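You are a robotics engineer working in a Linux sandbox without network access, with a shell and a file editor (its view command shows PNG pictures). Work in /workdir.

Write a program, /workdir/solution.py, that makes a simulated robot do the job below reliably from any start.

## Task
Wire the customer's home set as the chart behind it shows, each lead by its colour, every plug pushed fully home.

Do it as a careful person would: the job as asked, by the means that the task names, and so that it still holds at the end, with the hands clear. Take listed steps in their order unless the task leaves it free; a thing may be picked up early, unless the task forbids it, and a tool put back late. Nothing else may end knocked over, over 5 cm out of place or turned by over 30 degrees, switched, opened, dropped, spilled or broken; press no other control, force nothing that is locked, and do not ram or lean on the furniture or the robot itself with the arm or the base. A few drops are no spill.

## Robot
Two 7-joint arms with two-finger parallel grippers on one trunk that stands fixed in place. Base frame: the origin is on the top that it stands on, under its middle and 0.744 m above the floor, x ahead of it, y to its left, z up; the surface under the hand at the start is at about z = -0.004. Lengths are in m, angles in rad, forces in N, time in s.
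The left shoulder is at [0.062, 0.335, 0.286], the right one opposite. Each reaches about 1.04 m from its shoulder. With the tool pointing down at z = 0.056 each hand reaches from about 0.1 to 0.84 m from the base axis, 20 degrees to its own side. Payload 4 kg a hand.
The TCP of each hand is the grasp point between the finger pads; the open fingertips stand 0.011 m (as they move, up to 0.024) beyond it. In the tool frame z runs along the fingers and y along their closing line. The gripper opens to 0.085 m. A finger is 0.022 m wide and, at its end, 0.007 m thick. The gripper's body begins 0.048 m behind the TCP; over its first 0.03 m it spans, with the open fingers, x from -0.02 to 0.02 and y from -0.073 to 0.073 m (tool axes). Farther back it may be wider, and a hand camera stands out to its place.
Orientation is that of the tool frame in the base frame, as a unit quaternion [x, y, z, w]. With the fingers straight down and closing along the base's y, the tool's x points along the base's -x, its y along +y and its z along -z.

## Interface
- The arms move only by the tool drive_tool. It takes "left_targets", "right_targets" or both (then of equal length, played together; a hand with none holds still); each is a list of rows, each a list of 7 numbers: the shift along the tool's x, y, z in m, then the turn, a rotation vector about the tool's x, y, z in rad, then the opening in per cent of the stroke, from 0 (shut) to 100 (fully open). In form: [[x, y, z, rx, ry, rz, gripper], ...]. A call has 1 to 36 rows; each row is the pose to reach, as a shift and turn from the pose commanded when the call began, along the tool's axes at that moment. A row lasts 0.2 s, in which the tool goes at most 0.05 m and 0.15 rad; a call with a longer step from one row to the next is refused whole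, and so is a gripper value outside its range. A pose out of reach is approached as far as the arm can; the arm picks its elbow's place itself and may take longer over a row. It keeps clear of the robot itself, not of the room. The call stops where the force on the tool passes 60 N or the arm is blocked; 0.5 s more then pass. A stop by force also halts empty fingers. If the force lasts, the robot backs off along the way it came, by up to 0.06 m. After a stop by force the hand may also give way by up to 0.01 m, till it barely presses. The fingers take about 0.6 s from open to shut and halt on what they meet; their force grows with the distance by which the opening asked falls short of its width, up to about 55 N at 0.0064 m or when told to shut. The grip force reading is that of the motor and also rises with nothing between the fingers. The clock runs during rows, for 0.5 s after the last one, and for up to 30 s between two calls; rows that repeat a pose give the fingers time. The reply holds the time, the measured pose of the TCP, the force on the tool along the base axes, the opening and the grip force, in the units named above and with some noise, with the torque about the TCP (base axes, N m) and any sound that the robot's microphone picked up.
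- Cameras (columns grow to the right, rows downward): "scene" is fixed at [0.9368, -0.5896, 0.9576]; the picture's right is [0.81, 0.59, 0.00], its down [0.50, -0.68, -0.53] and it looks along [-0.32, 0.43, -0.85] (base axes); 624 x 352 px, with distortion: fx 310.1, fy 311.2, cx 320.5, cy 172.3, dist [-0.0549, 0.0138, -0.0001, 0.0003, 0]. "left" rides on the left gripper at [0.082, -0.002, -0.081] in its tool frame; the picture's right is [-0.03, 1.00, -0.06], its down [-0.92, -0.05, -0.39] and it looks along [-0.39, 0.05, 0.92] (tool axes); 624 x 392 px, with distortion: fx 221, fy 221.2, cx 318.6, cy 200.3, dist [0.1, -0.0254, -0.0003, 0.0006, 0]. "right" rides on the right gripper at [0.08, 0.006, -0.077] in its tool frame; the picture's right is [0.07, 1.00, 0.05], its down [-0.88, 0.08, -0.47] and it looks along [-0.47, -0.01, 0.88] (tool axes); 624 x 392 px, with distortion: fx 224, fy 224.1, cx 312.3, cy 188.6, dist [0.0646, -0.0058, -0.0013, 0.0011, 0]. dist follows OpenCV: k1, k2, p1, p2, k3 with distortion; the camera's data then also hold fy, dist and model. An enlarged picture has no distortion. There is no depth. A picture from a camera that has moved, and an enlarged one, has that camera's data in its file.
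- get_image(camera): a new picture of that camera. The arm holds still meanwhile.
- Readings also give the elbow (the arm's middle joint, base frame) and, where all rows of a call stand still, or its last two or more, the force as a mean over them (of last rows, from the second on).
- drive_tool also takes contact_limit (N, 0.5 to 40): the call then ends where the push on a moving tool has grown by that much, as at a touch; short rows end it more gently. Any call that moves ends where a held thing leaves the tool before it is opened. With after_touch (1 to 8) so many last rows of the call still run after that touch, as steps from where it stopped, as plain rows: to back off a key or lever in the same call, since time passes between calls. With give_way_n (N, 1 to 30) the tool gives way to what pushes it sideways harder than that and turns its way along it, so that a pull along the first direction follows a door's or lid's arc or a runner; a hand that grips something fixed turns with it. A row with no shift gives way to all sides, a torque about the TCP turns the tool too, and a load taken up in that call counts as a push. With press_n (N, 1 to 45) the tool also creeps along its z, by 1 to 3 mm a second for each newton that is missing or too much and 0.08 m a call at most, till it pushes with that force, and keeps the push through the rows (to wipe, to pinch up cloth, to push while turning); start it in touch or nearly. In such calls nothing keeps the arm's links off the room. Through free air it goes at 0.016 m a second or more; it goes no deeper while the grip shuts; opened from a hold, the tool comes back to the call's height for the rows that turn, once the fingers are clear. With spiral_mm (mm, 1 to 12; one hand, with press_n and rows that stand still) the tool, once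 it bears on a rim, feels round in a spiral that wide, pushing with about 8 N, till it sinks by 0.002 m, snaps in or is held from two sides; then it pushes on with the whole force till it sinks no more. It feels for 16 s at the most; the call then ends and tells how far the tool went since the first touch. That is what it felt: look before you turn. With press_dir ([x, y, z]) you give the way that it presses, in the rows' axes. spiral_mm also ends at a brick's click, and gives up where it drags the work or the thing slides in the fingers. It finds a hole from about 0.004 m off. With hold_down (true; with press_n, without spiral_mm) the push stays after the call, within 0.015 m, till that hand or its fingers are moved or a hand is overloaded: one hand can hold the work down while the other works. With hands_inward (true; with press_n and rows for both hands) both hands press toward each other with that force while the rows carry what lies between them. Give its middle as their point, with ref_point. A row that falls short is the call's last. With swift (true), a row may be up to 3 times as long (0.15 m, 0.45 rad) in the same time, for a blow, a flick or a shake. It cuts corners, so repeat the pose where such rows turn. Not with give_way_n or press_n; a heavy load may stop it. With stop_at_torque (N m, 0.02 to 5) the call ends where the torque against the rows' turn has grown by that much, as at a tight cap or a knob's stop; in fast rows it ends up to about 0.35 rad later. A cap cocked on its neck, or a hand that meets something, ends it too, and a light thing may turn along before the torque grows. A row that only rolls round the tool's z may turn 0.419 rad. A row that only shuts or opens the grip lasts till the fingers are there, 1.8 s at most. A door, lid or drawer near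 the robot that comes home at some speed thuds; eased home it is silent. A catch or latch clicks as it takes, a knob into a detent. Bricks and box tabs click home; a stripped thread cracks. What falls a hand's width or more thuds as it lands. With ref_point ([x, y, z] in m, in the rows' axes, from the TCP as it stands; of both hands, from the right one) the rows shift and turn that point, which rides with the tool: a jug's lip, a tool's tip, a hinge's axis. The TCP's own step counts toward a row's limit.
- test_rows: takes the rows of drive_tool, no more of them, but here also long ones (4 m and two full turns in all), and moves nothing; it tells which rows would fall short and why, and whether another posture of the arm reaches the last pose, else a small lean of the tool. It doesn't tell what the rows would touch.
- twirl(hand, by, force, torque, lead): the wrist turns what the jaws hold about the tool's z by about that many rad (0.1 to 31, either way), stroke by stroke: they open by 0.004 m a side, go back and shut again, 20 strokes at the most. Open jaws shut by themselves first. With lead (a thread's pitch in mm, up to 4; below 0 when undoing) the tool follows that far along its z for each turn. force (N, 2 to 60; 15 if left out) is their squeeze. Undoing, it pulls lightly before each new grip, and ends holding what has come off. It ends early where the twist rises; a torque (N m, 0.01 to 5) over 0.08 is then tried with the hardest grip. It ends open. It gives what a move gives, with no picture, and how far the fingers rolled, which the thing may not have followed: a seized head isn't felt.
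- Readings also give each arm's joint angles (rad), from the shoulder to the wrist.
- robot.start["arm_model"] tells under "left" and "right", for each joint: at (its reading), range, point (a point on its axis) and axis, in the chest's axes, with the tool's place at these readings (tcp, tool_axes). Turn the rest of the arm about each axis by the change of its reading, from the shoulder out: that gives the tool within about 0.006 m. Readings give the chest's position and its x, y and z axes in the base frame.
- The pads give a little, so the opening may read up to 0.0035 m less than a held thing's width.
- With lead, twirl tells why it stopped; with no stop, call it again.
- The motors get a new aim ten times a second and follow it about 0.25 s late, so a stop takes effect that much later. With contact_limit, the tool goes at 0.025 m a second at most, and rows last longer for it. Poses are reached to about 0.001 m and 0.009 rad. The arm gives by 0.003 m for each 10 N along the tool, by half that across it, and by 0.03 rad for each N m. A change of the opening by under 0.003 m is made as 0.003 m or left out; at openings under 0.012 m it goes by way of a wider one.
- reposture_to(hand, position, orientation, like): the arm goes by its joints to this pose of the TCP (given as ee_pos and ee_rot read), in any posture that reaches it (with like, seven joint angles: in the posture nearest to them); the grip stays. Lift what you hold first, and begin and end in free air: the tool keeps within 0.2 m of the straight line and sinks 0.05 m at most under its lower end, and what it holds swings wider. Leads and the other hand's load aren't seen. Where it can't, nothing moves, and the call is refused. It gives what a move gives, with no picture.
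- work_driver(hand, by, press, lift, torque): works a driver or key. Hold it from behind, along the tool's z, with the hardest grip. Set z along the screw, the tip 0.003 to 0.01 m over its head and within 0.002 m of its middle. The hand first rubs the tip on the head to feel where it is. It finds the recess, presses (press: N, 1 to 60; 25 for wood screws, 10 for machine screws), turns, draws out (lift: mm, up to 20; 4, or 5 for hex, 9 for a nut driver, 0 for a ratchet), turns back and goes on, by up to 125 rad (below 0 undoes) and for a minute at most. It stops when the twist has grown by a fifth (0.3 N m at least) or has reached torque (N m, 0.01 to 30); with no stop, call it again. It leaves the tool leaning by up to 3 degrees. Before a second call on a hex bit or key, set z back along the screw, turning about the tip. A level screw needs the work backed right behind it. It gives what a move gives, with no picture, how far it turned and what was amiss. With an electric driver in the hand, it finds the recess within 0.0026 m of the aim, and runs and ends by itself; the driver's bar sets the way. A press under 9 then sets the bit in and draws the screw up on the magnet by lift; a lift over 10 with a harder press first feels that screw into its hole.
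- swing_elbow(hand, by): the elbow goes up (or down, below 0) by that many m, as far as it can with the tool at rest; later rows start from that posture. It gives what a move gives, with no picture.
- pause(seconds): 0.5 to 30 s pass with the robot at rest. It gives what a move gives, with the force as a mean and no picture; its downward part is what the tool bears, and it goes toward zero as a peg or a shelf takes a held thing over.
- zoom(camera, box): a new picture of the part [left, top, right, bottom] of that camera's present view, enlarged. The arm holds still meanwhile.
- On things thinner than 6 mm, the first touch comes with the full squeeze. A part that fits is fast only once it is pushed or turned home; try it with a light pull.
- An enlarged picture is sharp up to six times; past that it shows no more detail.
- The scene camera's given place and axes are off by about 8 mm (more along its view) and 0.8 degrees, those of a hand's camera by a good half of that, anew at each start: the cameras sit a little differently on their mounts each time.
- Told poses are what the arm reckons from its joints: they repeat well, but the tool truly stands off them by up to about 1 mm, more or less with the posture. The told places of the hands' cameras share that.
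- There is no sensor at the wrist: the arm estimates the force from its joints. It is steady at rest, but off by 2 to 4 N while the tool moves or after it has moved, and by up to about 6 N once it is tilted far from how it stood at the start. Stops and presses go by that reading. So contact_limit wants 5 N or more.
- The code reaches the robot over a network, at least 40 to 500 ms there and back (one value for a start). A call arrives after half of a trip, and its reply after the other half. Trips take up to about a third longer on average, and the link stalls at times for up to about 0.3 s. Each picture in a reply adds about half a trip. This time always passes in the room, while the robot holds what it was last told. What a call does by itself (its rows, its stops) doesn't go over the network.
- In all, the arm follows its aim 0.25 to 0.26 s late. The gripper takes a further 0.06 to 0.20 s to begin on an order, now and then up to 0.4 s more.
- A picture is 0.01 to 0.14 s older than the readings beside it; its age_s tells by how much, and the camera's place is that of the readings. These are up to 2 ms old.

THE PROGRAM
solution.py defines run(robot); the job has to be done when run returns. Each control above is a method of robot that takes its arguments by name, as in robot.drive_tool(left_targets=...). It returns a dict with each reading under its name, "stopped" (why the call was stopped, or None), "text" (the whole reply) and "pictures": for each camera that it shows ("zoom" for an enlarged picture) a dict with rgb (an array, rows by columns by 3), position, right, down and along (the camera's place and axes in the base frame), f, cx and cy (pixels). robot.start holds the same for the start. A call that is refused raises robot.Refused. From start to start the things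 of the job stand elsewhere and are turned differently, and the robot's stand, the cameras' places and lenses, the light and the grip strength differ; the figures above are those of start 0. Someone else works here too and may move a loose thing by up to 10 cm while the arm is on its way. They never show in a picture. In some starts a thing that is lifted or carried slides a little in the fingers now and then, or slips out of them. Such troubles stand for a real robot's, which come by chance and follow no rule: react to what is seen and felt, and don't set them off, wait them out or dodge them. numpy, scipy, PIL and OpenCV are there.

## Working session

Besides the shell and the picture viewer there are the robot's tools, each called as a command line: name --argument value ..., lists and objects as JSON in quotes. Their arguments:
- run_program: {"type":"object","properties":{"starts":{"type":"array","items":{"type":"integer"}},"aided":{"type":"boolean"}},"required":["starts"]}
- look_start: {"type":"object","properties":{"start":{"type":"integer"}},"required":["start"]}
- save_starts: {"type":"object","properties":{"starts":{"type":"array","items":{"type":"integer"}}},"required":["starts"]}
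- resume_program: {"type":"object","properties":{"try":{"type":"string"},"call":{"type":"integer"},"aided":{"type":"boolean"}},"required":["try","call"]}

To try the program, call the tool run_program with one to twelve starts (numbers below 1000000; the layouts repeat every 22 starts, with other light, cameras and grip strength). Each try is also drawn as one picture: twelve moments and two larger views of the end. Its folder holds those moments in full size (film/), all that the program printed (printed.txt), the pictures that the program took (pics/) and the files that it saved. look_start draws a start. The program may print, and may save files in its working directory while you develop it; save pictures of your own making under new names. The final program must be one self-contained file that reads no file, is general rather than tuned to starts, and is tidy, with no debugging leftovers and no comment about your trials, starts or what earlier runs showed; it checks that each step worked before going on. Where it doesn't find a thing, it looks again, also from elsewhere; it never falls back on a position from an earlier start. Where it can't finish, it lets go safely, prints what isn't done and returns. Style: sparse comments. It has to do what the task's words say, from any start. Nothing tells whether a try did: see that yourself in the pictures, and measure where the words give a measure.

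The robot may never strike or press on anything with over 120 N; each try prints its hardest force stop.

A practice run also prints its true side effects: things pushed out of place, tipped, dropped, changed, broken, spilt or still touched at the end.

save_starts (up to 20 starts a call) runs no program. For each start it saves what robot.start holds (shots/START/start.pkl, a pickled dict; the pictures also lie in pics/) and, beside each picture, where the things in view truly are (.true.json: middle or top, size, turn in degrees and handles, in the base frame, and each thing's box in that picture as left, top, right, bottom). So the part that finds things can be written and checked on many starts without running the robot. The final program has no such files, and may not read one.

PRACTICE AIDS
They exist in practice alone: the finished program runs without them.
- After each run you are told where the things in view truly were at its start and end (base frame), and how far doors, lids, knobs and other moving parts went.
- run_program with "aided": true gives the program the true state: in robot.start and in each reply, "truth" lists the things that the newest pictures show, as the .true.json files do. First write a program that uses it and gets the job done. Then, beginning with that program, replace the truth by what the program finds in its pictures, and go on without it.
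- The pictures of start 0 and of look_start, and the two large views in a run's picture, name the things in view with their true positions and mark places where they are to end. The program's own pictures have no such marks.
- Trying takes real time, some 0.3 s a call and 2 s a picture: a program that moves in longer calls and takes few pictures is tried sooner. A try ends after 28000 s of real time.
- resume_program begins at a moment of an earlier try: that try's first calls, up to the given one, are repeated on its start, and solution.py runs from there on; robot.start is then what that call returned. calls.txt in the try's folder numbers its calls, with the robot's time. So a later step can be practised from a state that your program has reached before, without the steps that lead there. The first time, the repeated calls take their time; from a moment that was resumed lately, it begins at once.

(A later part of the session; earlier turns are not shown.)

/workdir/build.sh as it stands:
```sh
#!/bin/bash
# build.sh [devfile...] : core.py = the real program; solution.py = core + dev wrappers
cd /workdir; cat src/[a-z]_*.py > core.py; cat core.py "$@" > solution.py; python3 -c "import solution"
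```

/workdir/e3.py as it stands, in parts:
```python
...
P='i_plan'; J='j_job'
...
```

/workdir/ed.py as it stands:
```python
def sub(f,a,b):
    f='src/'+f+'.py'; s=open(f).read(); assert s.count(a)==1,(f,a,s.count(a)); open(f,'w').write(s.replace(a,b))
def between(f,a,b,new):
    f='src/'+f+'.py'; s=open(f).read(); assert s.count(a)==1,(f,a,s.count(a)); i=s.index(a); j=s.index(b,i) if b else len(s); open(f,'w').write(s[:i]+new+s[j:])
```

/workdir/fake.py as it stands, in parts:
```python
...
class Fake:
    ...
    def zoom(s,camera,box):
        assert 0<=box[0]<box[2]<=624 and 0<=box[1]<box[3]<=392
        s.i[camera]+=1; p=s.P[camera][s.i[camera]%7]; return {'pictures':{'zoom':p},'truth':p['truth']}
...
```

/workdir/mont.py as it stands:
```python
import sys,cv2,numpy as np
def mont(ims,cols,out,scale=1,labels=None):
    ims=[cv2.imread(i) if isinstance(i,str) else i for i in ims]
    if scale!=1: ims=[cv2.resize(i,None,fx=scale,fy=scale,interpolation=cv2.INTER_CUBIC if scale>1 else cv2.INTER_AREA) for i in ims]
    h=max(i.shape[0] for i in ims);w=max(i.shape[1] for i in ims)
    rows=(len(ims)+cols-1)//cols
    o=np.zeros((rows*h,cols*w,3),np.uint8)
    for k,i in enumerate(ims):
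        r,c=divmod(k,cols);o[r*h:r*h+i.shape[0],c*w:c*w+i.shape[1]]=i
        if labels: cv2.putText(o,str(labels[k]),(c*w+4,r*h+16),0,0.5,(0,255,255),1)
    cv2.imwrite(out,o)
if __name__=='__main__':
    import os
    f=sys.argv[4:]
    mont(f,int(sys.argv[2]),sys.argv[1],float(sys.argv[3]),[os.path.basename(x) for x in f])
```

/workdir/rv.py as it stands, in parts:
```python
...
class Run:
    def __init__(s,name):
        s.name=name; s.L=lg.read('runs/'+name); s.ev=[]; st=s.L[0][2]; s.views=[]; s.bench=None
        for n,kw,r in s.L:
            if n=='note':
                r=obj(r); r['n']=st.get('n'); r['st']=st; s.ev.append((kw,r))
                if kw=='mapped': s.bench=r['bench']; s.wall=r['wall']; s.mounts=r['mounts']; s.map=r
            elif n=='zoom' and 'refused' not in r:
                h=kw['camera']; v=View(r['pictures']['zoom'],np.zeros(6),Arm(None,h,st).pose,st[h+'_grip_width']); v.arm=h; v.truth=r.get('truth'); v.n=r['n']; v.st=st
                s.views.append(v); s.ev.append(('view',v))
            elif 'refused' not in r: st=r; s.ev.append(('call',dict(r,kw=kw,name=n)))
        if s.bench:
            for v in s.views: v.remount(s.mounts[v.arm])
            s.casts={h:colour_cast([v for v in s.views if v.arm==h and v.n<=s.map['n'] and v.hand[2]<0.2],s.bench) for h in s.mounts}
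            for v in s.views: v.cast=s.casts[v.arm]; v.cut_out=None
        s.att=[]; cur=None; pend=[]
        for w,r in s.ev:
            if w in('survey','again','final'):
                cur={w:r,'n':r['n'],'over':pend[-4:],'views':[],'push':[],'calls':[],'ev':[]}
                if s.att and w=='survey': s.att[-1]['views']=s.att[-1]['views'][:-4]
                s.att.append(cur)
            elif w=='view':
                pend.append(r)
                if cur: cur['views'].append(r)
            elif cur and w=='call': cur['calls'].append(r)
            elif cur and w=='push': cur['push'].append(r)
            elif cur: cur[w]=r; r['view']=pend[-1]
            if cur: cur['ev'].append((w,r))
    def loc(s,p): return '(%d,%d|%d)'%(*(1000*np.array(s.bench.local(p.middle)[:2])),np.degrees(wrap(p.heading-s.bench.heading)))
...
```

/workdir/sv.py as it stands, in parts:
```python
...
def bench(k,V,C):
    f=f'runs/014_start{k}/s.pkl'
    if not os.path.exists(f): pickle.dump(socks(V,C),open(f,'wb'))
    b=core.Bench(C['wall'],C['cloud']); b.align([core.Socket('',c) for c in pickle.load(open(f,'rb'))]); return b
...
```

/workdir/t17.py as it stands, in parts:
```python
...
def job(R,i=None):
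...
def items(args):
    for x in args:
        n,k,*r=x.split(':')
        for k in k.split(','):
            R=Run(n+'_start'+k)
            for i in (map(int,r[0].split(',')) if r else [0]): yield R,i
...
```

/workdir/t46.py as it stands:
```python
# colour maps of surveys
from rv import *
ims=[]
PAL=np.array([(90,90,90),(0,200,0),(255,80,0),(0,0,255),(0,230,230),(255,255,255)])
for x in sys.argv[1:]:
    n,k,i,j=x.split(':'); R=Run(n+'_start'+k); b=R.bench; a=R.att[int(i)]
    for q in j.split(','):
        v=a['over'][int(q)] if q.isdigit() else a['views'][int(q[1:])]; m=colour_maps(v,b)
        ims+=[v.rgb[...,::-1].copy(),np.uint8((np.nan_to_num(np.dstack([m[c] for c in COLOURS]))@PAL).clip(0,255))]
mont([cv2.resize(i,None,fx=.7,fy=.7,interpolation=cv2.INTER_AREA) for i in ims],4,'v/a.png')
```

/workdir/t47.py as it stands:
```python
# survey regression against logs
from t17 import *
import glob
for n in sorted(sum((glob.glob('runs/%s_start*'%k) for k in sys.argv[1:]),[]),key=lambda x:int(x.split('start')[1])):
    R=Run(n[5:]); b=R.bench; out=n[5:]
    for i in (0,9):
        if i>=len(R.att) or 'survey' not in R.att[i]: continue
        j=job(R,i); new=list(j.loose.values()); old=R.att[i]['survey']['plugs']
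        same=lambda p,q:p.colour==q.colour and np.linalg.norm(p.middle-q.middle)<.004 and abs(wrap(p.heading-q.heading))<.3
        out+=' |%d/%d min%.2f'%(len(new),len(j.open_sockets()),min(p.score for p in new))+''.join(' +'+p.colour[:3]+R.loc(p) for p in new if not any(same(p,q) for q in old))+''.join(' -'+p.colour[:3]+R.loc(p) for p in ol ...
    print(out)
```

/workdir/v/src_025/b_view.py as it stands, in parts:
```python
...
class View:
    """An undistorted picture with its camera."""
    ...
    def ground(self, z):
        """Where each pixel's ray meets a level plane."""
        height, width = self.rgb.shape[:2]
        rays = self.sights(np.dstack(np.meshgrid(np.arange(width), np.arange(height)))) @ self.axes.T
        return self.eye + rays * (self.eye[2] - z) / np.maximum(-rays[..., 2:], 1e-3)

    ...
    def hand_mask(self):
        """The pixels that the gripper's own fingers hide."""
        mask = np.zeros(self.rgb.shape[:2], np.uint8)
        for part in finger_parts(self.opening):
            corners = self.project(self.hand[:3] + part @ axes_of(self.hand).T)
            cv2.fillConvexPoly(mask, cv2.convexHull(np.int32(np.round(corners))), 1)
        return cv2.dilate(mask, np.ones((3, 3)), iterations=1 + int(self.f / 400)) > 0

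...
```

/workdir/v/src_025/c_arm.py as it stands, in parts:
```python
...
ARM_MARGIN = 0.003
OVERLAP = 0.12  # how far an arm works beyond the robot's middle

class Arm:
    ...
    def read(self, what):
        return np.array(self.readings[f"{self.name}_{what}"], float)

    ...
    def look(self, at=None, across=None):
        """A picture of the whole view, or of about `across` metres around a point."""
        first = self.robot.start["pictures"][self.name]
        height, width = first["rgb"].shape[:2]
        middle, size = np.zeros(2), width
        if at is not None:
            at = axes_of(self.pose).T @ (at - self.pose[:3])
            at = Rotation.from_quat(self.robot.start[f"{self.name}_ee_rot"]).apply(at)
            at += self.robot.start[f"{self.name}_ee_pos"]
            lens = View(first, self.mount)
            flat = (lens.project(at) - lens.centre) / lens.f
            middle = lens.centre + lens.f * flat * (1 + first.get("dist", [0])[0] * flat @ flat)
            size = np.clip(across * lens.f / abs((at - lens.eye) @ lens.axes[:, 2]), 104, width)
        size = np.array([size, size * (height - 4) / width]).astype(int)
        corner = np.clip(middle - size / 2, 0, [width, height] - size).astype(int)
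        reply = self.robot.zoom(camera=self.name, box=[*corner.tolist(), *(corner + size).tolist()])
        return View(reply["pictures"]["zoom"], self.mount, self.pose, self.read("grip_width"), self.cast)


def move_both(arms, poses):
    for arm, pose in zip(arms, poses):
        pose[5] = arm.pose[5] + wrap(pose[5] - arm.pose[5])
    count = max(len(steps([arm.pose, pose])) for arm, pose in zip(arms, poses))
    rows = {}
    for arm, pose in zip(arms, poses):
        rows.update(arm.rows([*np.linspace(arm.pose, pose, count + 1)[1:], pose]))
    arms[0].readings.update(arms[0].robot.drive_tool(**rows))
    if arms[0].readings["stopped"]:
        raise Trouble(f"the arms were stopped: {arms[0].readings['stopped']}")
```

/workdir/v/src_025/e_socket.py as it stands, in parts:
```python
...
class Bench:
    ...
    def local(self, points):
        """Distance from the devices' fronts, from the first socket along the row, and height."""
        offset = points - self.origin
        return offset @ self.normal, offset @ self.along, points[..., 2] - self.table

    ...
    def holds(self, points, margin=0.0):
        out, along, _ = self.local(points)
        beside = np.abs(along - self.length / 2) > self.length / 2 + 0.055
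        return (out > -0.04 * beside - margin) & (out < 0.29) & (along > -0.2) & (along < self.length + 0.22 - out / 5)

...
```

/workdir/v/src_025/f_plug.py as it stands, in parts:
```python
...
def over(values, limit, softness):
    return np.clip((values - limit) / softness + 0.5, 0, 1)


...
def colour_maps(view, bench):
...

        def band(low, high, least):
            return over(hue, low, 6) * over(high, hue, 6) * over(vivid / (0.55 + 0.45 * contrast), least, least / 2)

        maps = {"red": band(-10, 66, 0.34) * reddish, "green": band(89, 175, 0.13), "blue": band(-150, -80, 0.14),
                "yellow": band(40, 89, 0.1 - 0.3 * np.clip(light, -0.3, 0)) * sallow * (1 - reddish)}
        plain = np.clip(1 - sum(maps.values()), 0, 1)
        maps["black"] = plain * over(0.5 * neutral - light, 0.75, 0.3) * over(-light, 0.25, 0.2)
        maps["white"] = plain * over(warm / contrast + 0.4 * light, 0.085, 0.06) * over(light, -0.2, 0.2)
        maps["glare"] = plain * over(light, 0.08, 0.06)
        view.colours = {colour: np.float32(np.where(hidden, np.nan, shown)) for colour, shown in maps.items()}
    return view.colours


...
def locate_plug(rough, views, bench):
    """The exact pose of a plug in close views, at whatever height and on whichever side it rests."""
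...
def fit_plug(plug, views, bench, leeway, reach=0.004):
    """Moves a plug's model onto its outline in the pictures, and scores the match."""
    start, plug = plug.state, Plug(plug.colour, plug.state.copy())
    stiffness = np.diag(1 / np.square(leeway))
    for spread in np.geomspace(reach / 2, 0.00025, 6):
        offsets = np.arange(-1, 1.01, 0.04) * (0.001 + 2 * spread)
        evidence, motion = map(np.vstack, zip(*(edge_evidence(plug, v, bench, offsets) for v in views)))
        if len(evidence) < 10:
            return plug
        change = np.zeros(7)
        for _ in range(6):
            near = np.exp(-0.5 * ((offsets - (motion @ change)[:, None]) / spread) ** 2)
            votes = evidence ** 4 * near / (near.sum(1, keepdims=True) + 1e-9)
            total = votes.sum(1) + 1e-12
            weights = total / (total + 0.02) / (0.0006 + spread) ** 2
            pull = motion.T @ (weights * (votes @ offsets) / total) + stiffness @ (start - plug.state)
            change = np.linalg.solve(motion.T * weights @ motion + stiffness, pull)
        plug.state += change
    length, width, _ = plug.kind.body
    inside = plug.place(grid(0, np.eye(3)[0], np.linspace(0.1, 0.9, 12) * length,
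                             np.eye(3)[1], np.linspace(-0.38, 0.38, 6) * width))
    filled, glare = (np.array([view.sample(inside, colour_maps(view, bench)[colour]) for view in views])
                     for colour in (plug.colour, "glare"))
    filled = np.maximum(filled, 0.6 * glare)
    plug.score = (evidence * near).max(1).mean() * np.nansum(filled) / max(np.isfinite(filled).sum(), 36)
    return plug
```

```bash
cd /workdir && python rv.py -t 025 | cut -c1-230
```

```text
== 025_start122 L12 cpu [355] t [1894.7] bla3:36 blu8:22 red4:36 red5:22 blu7:22 yel6:22 bla1:28 whi11:28 gre2:28 yel9:28 whi10:28 gre0:28 
5 n237 r yellow(89,629|-18) s0.9>9!700 i0.9 z7 st14(65,698|1) c1.9 t0.47 TOW319 w15.2
23 n875 FINAL min0.72 gap-0.8,0.4
   n 24 {}
== 025_start123 L13 cpu [384] t [2316.7] bla3:36 whi10:36 whi11:22 gre2:22 red4:22 blu8:22 yel9:22 bla1:22 red5:22 yel6:22 gre0:22 blu7:16 
19 n750 r black(26,0|42) s0.8>1 i0.8 z6 st4(22,97|4) c3.9 t0.00 HAUL30(64,34) w6.0
26 n991 FINAL min0.79 gap-0.8,0.3
   n 27 {}
== 025_start125 L15 cpu [336] t [1961.0] blu8:22 bla3:22 bla1:28 red4:28 red5:22 blu7:22 whi11:28 gre2:22 gre0:22 yel9:22 yel6:22 whi10:36 
0 n92 l white(125,680|-38) s1.0>10!600 i0.8 z6 st20(50,610|-6) c1.8 t0.55 TOW319 w20.4
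2 n155 r red(63,414|-61) s1.0>4!340 i1.0 z6 st14(57,339|-5) c2.0 t0.30 TOW320 w14.4
13 n531 l white(54,620|-41) s1.0>10!580 i1.0 z6 st20(40,581|-5) c2.1 t0.37 TOW320 w20.4
24 n908 FINAL min0.53 gap-0.6,0.3
   n 25 {}
== 025_start128 L18 cpu [340] t [2100.3] gre0:22 gre2:36 bla1:28 bla3:22 red4:22 red5:28 yel9:16 yel6:22 blu8:16 blu7:22 whi11:28 
1 n117 miss2 r green(183,172|17) s0.8>0!40 i0.8 z6 st14(65,39|1) c1.8 t0.55 TOW320 w14.8
3 n180 miss2 l yellow(104,637|-32) s0.6>9 i0.7 z6 SQ c1.1 t0.21 h0.09[-0.0,0.1] !! it has moved
21 n765 l white(28,747|-10) s0.6>10 i0.5 z5 SQ c0.0 t0.08 w20.9 ih0.40[-0.1] P 5.4/8 3.7/11 -0.6/14* -0.6/21* seat0.5[-0.5,-0.1]
23 n842 l white(59,801|-32) s0.6>11 !! it is not where it seemed to be
24 n859 miss1 l white(-30,964|-83) s0.0>11!740 i0.0 z5 HAUL30(-23,914) !! the fingers cannot get at it
25 n882 miss1 l white(70,790|-32) s0.0>11 i0.5 z7 SQ c0.5 t0.08 w20.9 ih0.73[-1.6] P 7.5/7 7.2/15 7.1/10 7.0/15 7.6/11 7.4/14 9.7/11 9.7/15 7.5/9 7.3/16 seat0.0[5.1,0.4] !! it does not enter the socket
27 n968 FINAL min0.56 gap-1.1,-0.2
   n 28 {}
== 025_start129 L19 cpu [275] t [1773.6] bla3:28 red4:28 gre0:22 red5:22 bla1:28 blu7:16 yel9:22 whi10:22 whi11:28 yel6:22 blu8:22 gre2:16 
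19 n751 FINAL min0.76 gap-0.7,0.4
   n 20 {}
== 025_start131 L21 cpu [298] t [1819.8] blu7:22 yel9:16 whi10:28 whi11:28 yel6:22 blu8:16 red4:28 gre2:28 bla3:28 bla1:28 red5:16 gre0:22 
0 n89 r green(75,216|21) s0.9>2!180 i0.8 z6 st14(64,179|2) c1.5 t0.08 TOW319 w14.8
2 n153 r red(130,349|13) s1.0>4!240 i1.0 z6 st14(64,239|1) c1.6 t0.30 TOW319 w14.8
3 n185 r yellow(28,586|-33) s1.0>6!520 i1.0 z6 st14(39,520|-1) c2.3 t0.21 TOW320 w14.8
21 n820 FINAL min0.57 gap-0.8,0.0
   n 22 {}
```

View /workdir/runs/025_start123/film.png

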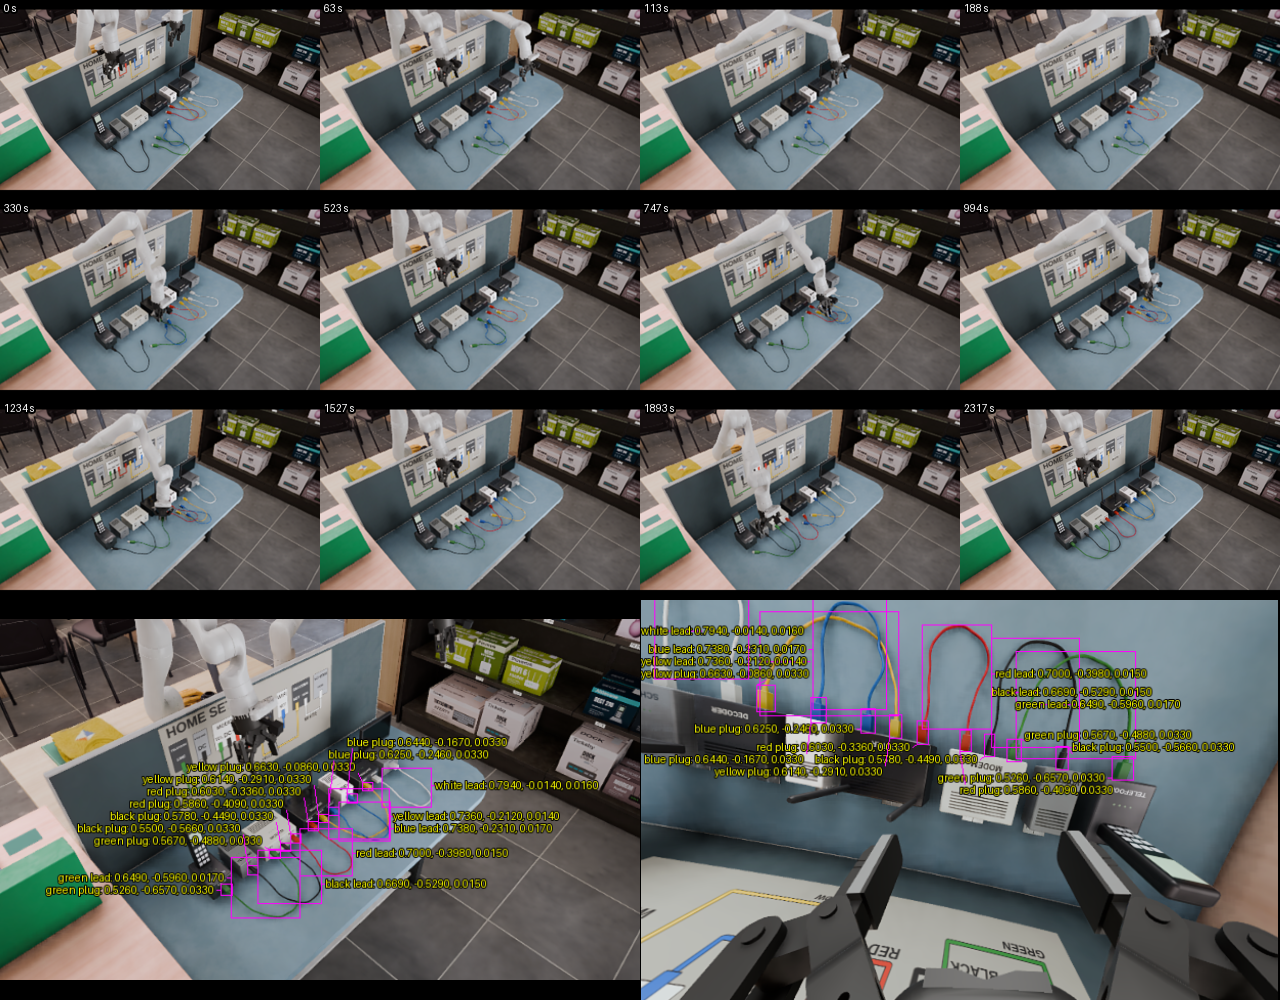

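```bash
cd /workdir && python rv.py 025_start128 | cut -c1-170; python t46.py 025:128:1:0,3 025:128:3:v0,v3 025:128:23:v0 025:128:25:v0,v3,v4
```

```text
== 025_start128 L18 cpu [340] t [2100.3] gre0:22 gre2:36 bla1:28 bla3:22 red4:22 red5:28 yel9:16 yel6:22 blu8:16 blu7:22 whi11:28 
0 n89 miss1 r black(77,107|-7) s0.9>1!80 i0.8 z6 st11(58,80|0) c1.7 t0.08 w11.5
1 n117 miss2 r green(183,172|17) s0.8>0!40 i0.8 z6 st14(65,39|1) c1.8 t0.55 TOW320 w14.8
2 n151 l yellow(46,621|-28) s0.8>6!500 i0.7 z6 st14(46,500|-1) c1.8 t0.08 h0.47[0.2,0.3] w14.8
3 n180 miss2 l yellow(104,637|-32) s0.6>9 i0.7 z6 SQ c1.1 t0.21 h0.09[-0.0,0.1] !! it has moved
4 n199 r blue(45,268|40) s0.9>8!460 i0.8 z6 st14(63,450|4) c1.5 t0.08 w14.8
5 n229 r blue(90,225|70) s0.8>7!320 i0.8 z6 st14(58,323|6) c2.1 t0.30 w14.8
7 n301 miss1 r black(85,162|-11) s0.8>3 i0.7 z5 st11(34,212|0) c2.1 t0.30 w11.5
8 n328 r green(121,139|-49) s0.8>2 i0.7 z8 st3(25,172|-4) c2.5 t0.28 w5.9
12 n470 l yellow(46,500|-1) s0.8>6!540 i0.7 z6 st14(64,540|0) c1.6 t0.15 w14.8
13 n496 l white(51,838|-36) s0.8>11!800 i0.6 z5 st20(64,800|-1) c1.8 t0.08 w20.9
14 n523 miss1 l blue(62,448|-18) s0.8>8!480 i0.7 z5 st14(65,488|-1) c1.7 t0.21 w14.8
15 n550 r blue(54,323|30) s0.9>7!440 i0.8 z5 st14(64,443|32) c1.5 t0.08 w14.8
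21 n765 l white(28,747|-10) s0.6>10 i0.5 z5 SQ c0.0 t0.08 w20.9 ih0.40[-0.1] P 5.4/8 3.7/11 -0.6/14* -0.6/21* seat0.5[-0.5,-0.1]
23 n842 l white(59,801|-32) s0.6>11 !! it is not where it seemed to be
24 n859 miss1 l white(-30,964|-83) s0.0>11!740 i0.0 z5 HAUL30(-23,914) !! the fingers cannot get at it
25 n882 miss1 l white(70,790|-32) s0.0>11 i0.5 z7 SQ c0.5 t0.08 w20.9 ih0.73[-1.6] P 7.5/7 7.2/15 7.1/10 7.0/15 7.6/11 7.4/14 9.7/11 9.7/15 7.5/9 7.3/16 seat0.0[5.1,0.4] 
27 n968 FINAL min0.56 gap-1.1,-0.2
   n 28 {}
```

View /workdir/v/a.png

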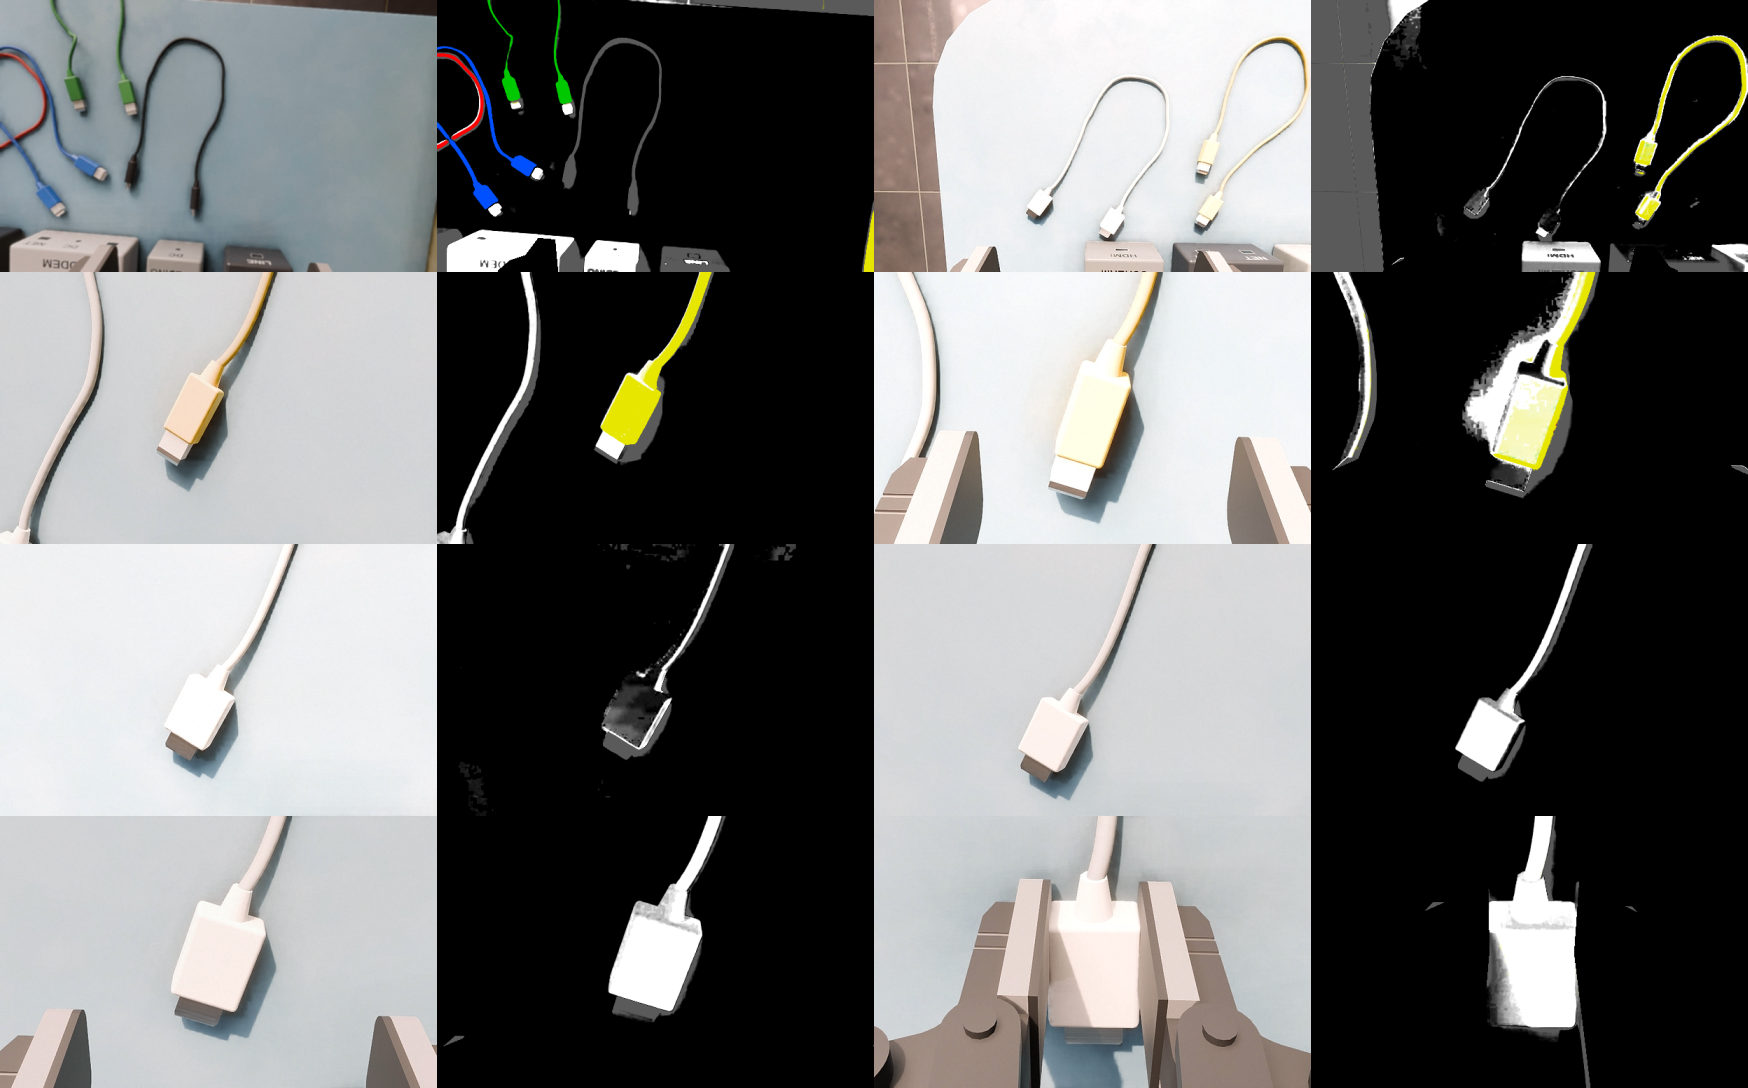

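```bash
cd /workdir && cat > t65.py <<'E'
from t17 import *
R=Run(sys.argv[1]); b=R.bench
for i in map(int,sys.argv[2].split(',')):
    for v in R.att[i]['over']+R.att[i]['views']:
        if v.arm=='left':
            k=b.holds(v.ground(b.table))&~v.hand_mask()
            print(i,v.n,v.st['clock'],np.round(1000*np.array(b.local(v.hand[:3]))),np.round(v.hand[3:],2),'f%d'%v.f,np.median(v.rgb[k],0),'sat%.3f'%(v.rgb[k].min(1)>251).mean())
E
python t65.py 025_start128 3,23,24,25,26
```

```text
3 174 367.1 [ 86. 695. 241.] [-0.02 -0.28 -0.07] f383 [232. 234. 235.] sat0.008
3 184 396.9 [ 32. 582. 111.] [-0.01 -0.1  -0.07] f562 [209. 211. 212.] sat0.000
3 186 398.8 [ 31. 672. 111.] [-0.01 -0.1  -0.07] f558 [220. 222. 223.] sat0.000
3 188 400.4 [ 70. 627. 109.] [-0.01 -0.1  -0.08] f590 [212. 214. 215.] sat0.000
3 190 404.0 [110. 635.  89.] [-0.08 -0.2  -0.35] f911 [241. 244. 245.] sat0.023
23 836 1821.8 [ 80. 712. 238.] [-0.02 -0.28 -0.07] f380 [224. 226. 227.] sat0.002
23 838 1824.6 [ 81. 473. 239.] [-0.02 -0.28 -0.07] f381 [218. 218. 221.] sat0.004
23 846 1840.4 [ 10. 742. 108.] [-0.   -0.1  -0.07] f582 [238. 240. 241.] sat0.029
23 848 1842.2 [ 10. 832. 110.] [-0.01 -0.1  -0.08] f584 [228. 230. 231.] sat0.026
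23 850 1843.8 [ 50. 786. 109.] [-0.01 -0.1  -0.07] f620 [225. 227. 229.] sat0.007
24 853 1851.8 [ 76. 715. 240.] [-0.02 -0.27 -0.07] f381 [237. 239. 240.] sat0.010
24 855 1854.5 [ 76. 476. 238.] [-0.02 -0.28 -0.08] f379 [214. 214. 216.] sat0.002
24 863 1870.3 [ 10. 911. 108.] [-0.01 -0.1  -0.07] f690 [227. 230. 233.] sat0.000
24 865 1872.1 [  10. 1000.  110.] [-0.01 -0.1  -0.07] f686 [215. 219. 222.] sat0.000
24 867 1873.9 [ 50. 955. 109.] [ 0.   -0.1  -0.07] f734 [223. 227. 230.] sat0.000
24 869 1876.2 [ 10. 863. 109.] [-0.01 -0.11 -0.08] f690 [219. 223. 226.] sat0.000
24 871 1878.1 [ 10. 953. 109.] [-0.   -0.09 -0.08] f681 [208. 211. 214.] sat0.000
24 873 1879.7 [ 51. 908. 110.] [-0.01 -0.1  -0.08] f733 [227. 231. 234.] sat0.000
25 876 1887.9 [ 93. 738. 239.] [-0.02 -0.27 -0.07] f382 [231. 232. 234.] sat0.007
25 878 1890.6 [ 91. 499. 239.] [-0.02 -0.28 -0.07] f382 [215. 217. 218.] sat0.001
25 886 1907.5 [ 10. 727. 110.] [-0.01 -0.1  -0.08] f580 [214. 215. 216.] sat0.001
25 888 1910.1 [ 10. 817. 108.] [-0.01 -0.1  -0.08] f567 [225. 227. 228.] sat0.006
25 890 1911.7 [ 50. 771. 109.] [-0.01 -0.1  -0.07] f613 [230. 232. 234.] sat0.023
25 892 1915.1 [ 65. 796.  88.] [-0.02 -0.08 -0.33] f889 [206. 209. 210.] sat0.000
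25 896 1922.5 [ 65. 796.  25.] [-0.02 -0.08 -0.33] f796 [202. 206. 207.] sat0.007
25 929 1986.5 [ 46. 728. 115.] [-0.01 -0.1  -0.08] f1023 [211. 215. 217.] sat0.000
26 932 1993.6 [ 79. 698. 239.] [-0.02 -0.28 -0.08] f382 [215. 217. 218.] sat0.000
26 934 1996.3 [ 79. 460. 238.] [-0.02 -0.28 -0.07] f379 [202. 204. 209.] sat0.005
26 942 2012.9 [ 12. 687. 109.] [-0.   -0.1  -0.07] f596 [227. 229. 230.] sat0.027
26 944 2014.7 [ 10. 776. 109.] [-0.01 -0.1  -0.07] f592 [211. 213. 214.] sat0.000
26 946 2016.5 [ 50. 731. 109.] [-0.01 -0.1  -0.08] f627 [212. 215. 217.] sat0.003
26 948 2020.0 [ 52. 735.  87.] [-0.03 -0.08 -0.34] f889 [225. 228. 230.] sat0.066
26 952 2027.3 [ 51. 735.  25.] [-0.03 -0.08 -0.34] f800 [221. 225. 227.] sat0.118
26 967 2055.6 [ 46. 734. 115.] [-0.   -0.1  -0.07] f1017 [202. 206. 208.] sat0.007
```

```bash
cd /workdir && cat > t66.py <<'E'
# refit logged close views (white, yellow)
from t17 import *
import glob
from multiprocessing import Pool
def f(n):
    R=Run(n); s=n+' '
    for i,a in enumerate(R.att):
        if 'fitted' in a and a['attempt']['plug'].colour in('white','yellow') and np.median(a['views'][0].rgb)>190:
            for so,fl in zip(R.bench.sockets,a['survey']['filled']): so.filled=fl
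            p=locate_plug(a['attempt']['plug'],a['views'][:3],R.bench); o=a['fitted']['plug']
            s+=' %d%s %.2f>%.2f'%(i,p.colour[0],o.score,p.score)+('[%.1f]'%(1000*np.linalg.norm(p.middle-o.middle)) if np.linalg.norm(p.middle-o.middle)>0.0005 else '')
    return s
if __name__=='__main__':
    names=[x[5:] for a in sys.argv[1:] for x in sorted(glob.glob('runs/%s*'%a))]
    with Pool(2) as P:
        for s in P.map(f,names):
            if len(s)>16: print(s)
E
cat > /tmp/e.py <<'E'
from ed import *
between('c_arm','        reply = self.robot.zoom(camera=self.name','\n\ndef move_both','''        box, pictures = [*corner.tolist(), *(corner + size).tolist()], {}
        for _ in range(4):
            if min(pictures, default=255) > WASHED_OUT:
                picture = self.robot.zoom(camera=self.name, box=box)["pictures"]["zoom"]
                pictures[np.median(picture["rgb"])] = picture
        return View(pictures[min(pictures)], self.mount, self.pose, self.read("grip_width"), self.cast)
''')
sub('c_arm','OVERLAP = 0.12  #','WASHED_OUT = 224  # a picture as bright as this is taken again\nOVERLAP = 0.12  #')
sub('f_plug','''        maps["white"] = plain * over(warm / contrast + 0.4 * light, 0.085, 0.06) * over(light, -0.2, 0.2)
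        maps["glare"] = plain * over(light, 0.08, 0.06)
''','''        sheen = np.maximum(light, light / contrast)
        maps["white"] = plain * over(warm / contrast + 0.4 * sheen, 0.085, 0.06) * over(light, -0.2, 0.2)
        maps["glare"] = plain * over(sheen, 0.08, 0.06)
''')
E
PYTHONPATH=. python /tmp/e.py && ./build.sh devlog.py && python t66.py 021 024 025; python t47.py 021 025
```

```text
021_start67  0w 0.92>0.96 1w 0.79>0.94[2.1] 6w 0.91>0.94 9y 0.82>0.83 24y 0.66>0.70 25w 0.96>1.00
021_start68  3y 0.53>0.69 8y 0.49>0.68 12y 0.46>0.68 13y 0.70>0.71 17y 0.47>0.62 20y 0.44>0.62 23y 0.50>0.64
021_start76  6y 0.93>0.94 7w 0.57>0.91[2.2] 8w 0.86>0.88 19y 0.85>0.88
024_start103  15y 0.82>0.81
024_start96  12y 0.84>0.84 15w 0.92>0.93
025_start128  2y 0.73>0.72 3y 0.73>0.72 12y 0.67>0.67 13w 0.57>0.90 18y 0.48>0.53 19y 0.76>0.75 21w 0.52>0.82 23w 0.34>0.92 24w 0.02>0.02 25w 0.47>0.91[0.6] 26w 0.70>0.92
025_start129  15w 0.85>0.85
021_start66 |12/12 min0.78 |7/7 min0.79
021_start67 |12/12 min0.69 |11/11 min0.69
021_start68 |12/12 min0.64 +whi(23,742|2) +whi(31,765|5) |11/11 min0.00 +gre(-59,304|39) +whi(23,742|2) +whi(48,761|13) -gre(69,378|7)
021_start69 |12/12 min0.54 |8/8 min0.81
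021_start71 |12/12 min0.63 |10/10 min0.74
021_start74 |12/12 min0.85 |7/7 min0.84
021_start76 |12/12 min0.82 |7/7 min0.87
021_start79 |12/12 min0.50 +bla(24,-5|-179) -bla(22,-9|15) |10/10 min0.56
021_start80 |12/12 min0.71 |10/10 min0.80
021_start86 |12/12 min0.86
025_start122 |12/12 min0.69 |11/11 min0.84
025_start123 |12/12 min0.73 |11/11 min0.84
025_start125 |12/12 min0.79 |10/10 min0.81
025_start128 |12/12 min0.73 |11/11 min0.00 +yel(104,638|-35) +whi(222,444|80) +whi(28,744|-31) -yel(100,642|-38)
025_start129 |12/12 min0.79 |8/8 min0.46
025_start131 |12/12 min0.70 |10/10 min0.83
```

```bash
cd /workdir && python - <<'E'
s=open('rv.py').read()
s=s.replace("""                s.views.append(v); s.ev.append(('view',v))
""","""                v.box=kw['box']
                if s.ev and s.ev[-1][0]=='view' and s.views[-1].box==v.box:
                    if np.median(s.views[-1].rgb)<np.median(v.rgb): continue
                    s.views.pop(); s.ev.pop()
                s.views.append(v); s.ev.append(('view',v))
""")
open('rv.py','w').write(s)
E
python - <<'E'
from t17 import *
for R,i in items(['025:128:9','021:68:9']):
    j=job(R,i); print([(p.colour,R.loc(p),round(p.score,2)) for p in j.loose.values()],[np.median(v.rgb) for v in R.att[i]['over']])
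E
python t46.py 025:128:9:2,3 021:68:9:0,1,2,3
```

```text
[('black', '(54,75|4)', np.float64(0.95)), ('black', '(36,211|-18)', np.float64(0.85)), ('green', '(28,177|-35)', np.float64(0.8)), ('blue', '(58,322|9)', np.float64(0.91)), ('blue', '(62,449|-18)', np.float64(0.84)), ('red', '(57,370|-29)', np.float64(0.96)), ('red', '(60,402|-16)', np.float64(0.99)), ('yellow', '(46,498|0)', np.float64(0.64)), ('yellow', '(104,638|-35)', np.float64(0.41)), ('white', '(222,444|80)', 0.0), ('white', '(28,744|-31)', np.float64(0.86))] [np.float64(144.0), np.float64(164.0), np.float64(233.0), np.float64(253.0)]
[('black', '(63,67|13)', np.float64(0.96)), ('black', '(61,159|-11)', np.float64(1.04)), ('green', '(165,192|88)', np.float64(0.85)), ('green', '(-59,304|39)', 0.0), ('blue', '(29,213|18)', np.float64(0.79)), ('blue', '(47,297|-5)', np.float64(0.86)), ('red', '(76,369|-64)', np.float64(0.79)), ('red', '(70,459|-49)', np.float64(0.86)), ('yellow', '(80,516|33)', np.float64(0.59)), ('white', '(23,742|2)', np.float64(0.6)), ('white', '(48,761|13)', 0.0)] [np.float64(205.0), np.float64(214.0), np.float64(207.0), np.float64(133.0)]
```

View /workdir/v/a.png

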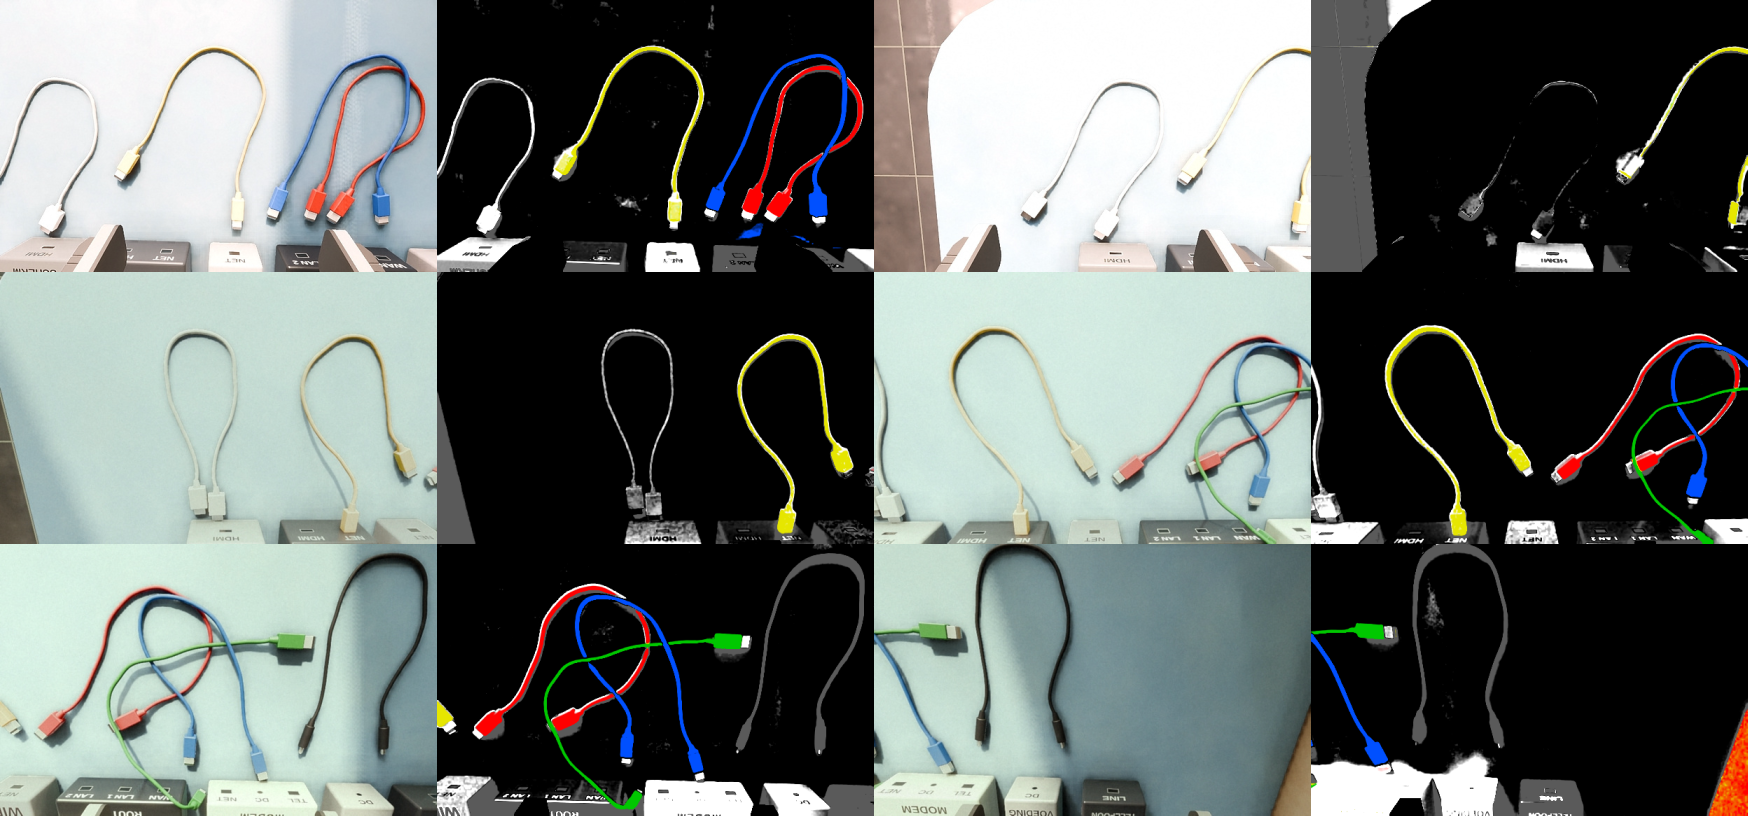

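```bash
cd /workdir && python - <<'E'
from ed import *
sub('c_arm','''        for _ in range(4):
            if min(pictures''','''        for _ in range(6):
            if min(pictures''')
E
./build.sh devlog.py && rm -rf v/src_026 && cp -r src v/src_026
```

```text
(no output)
```

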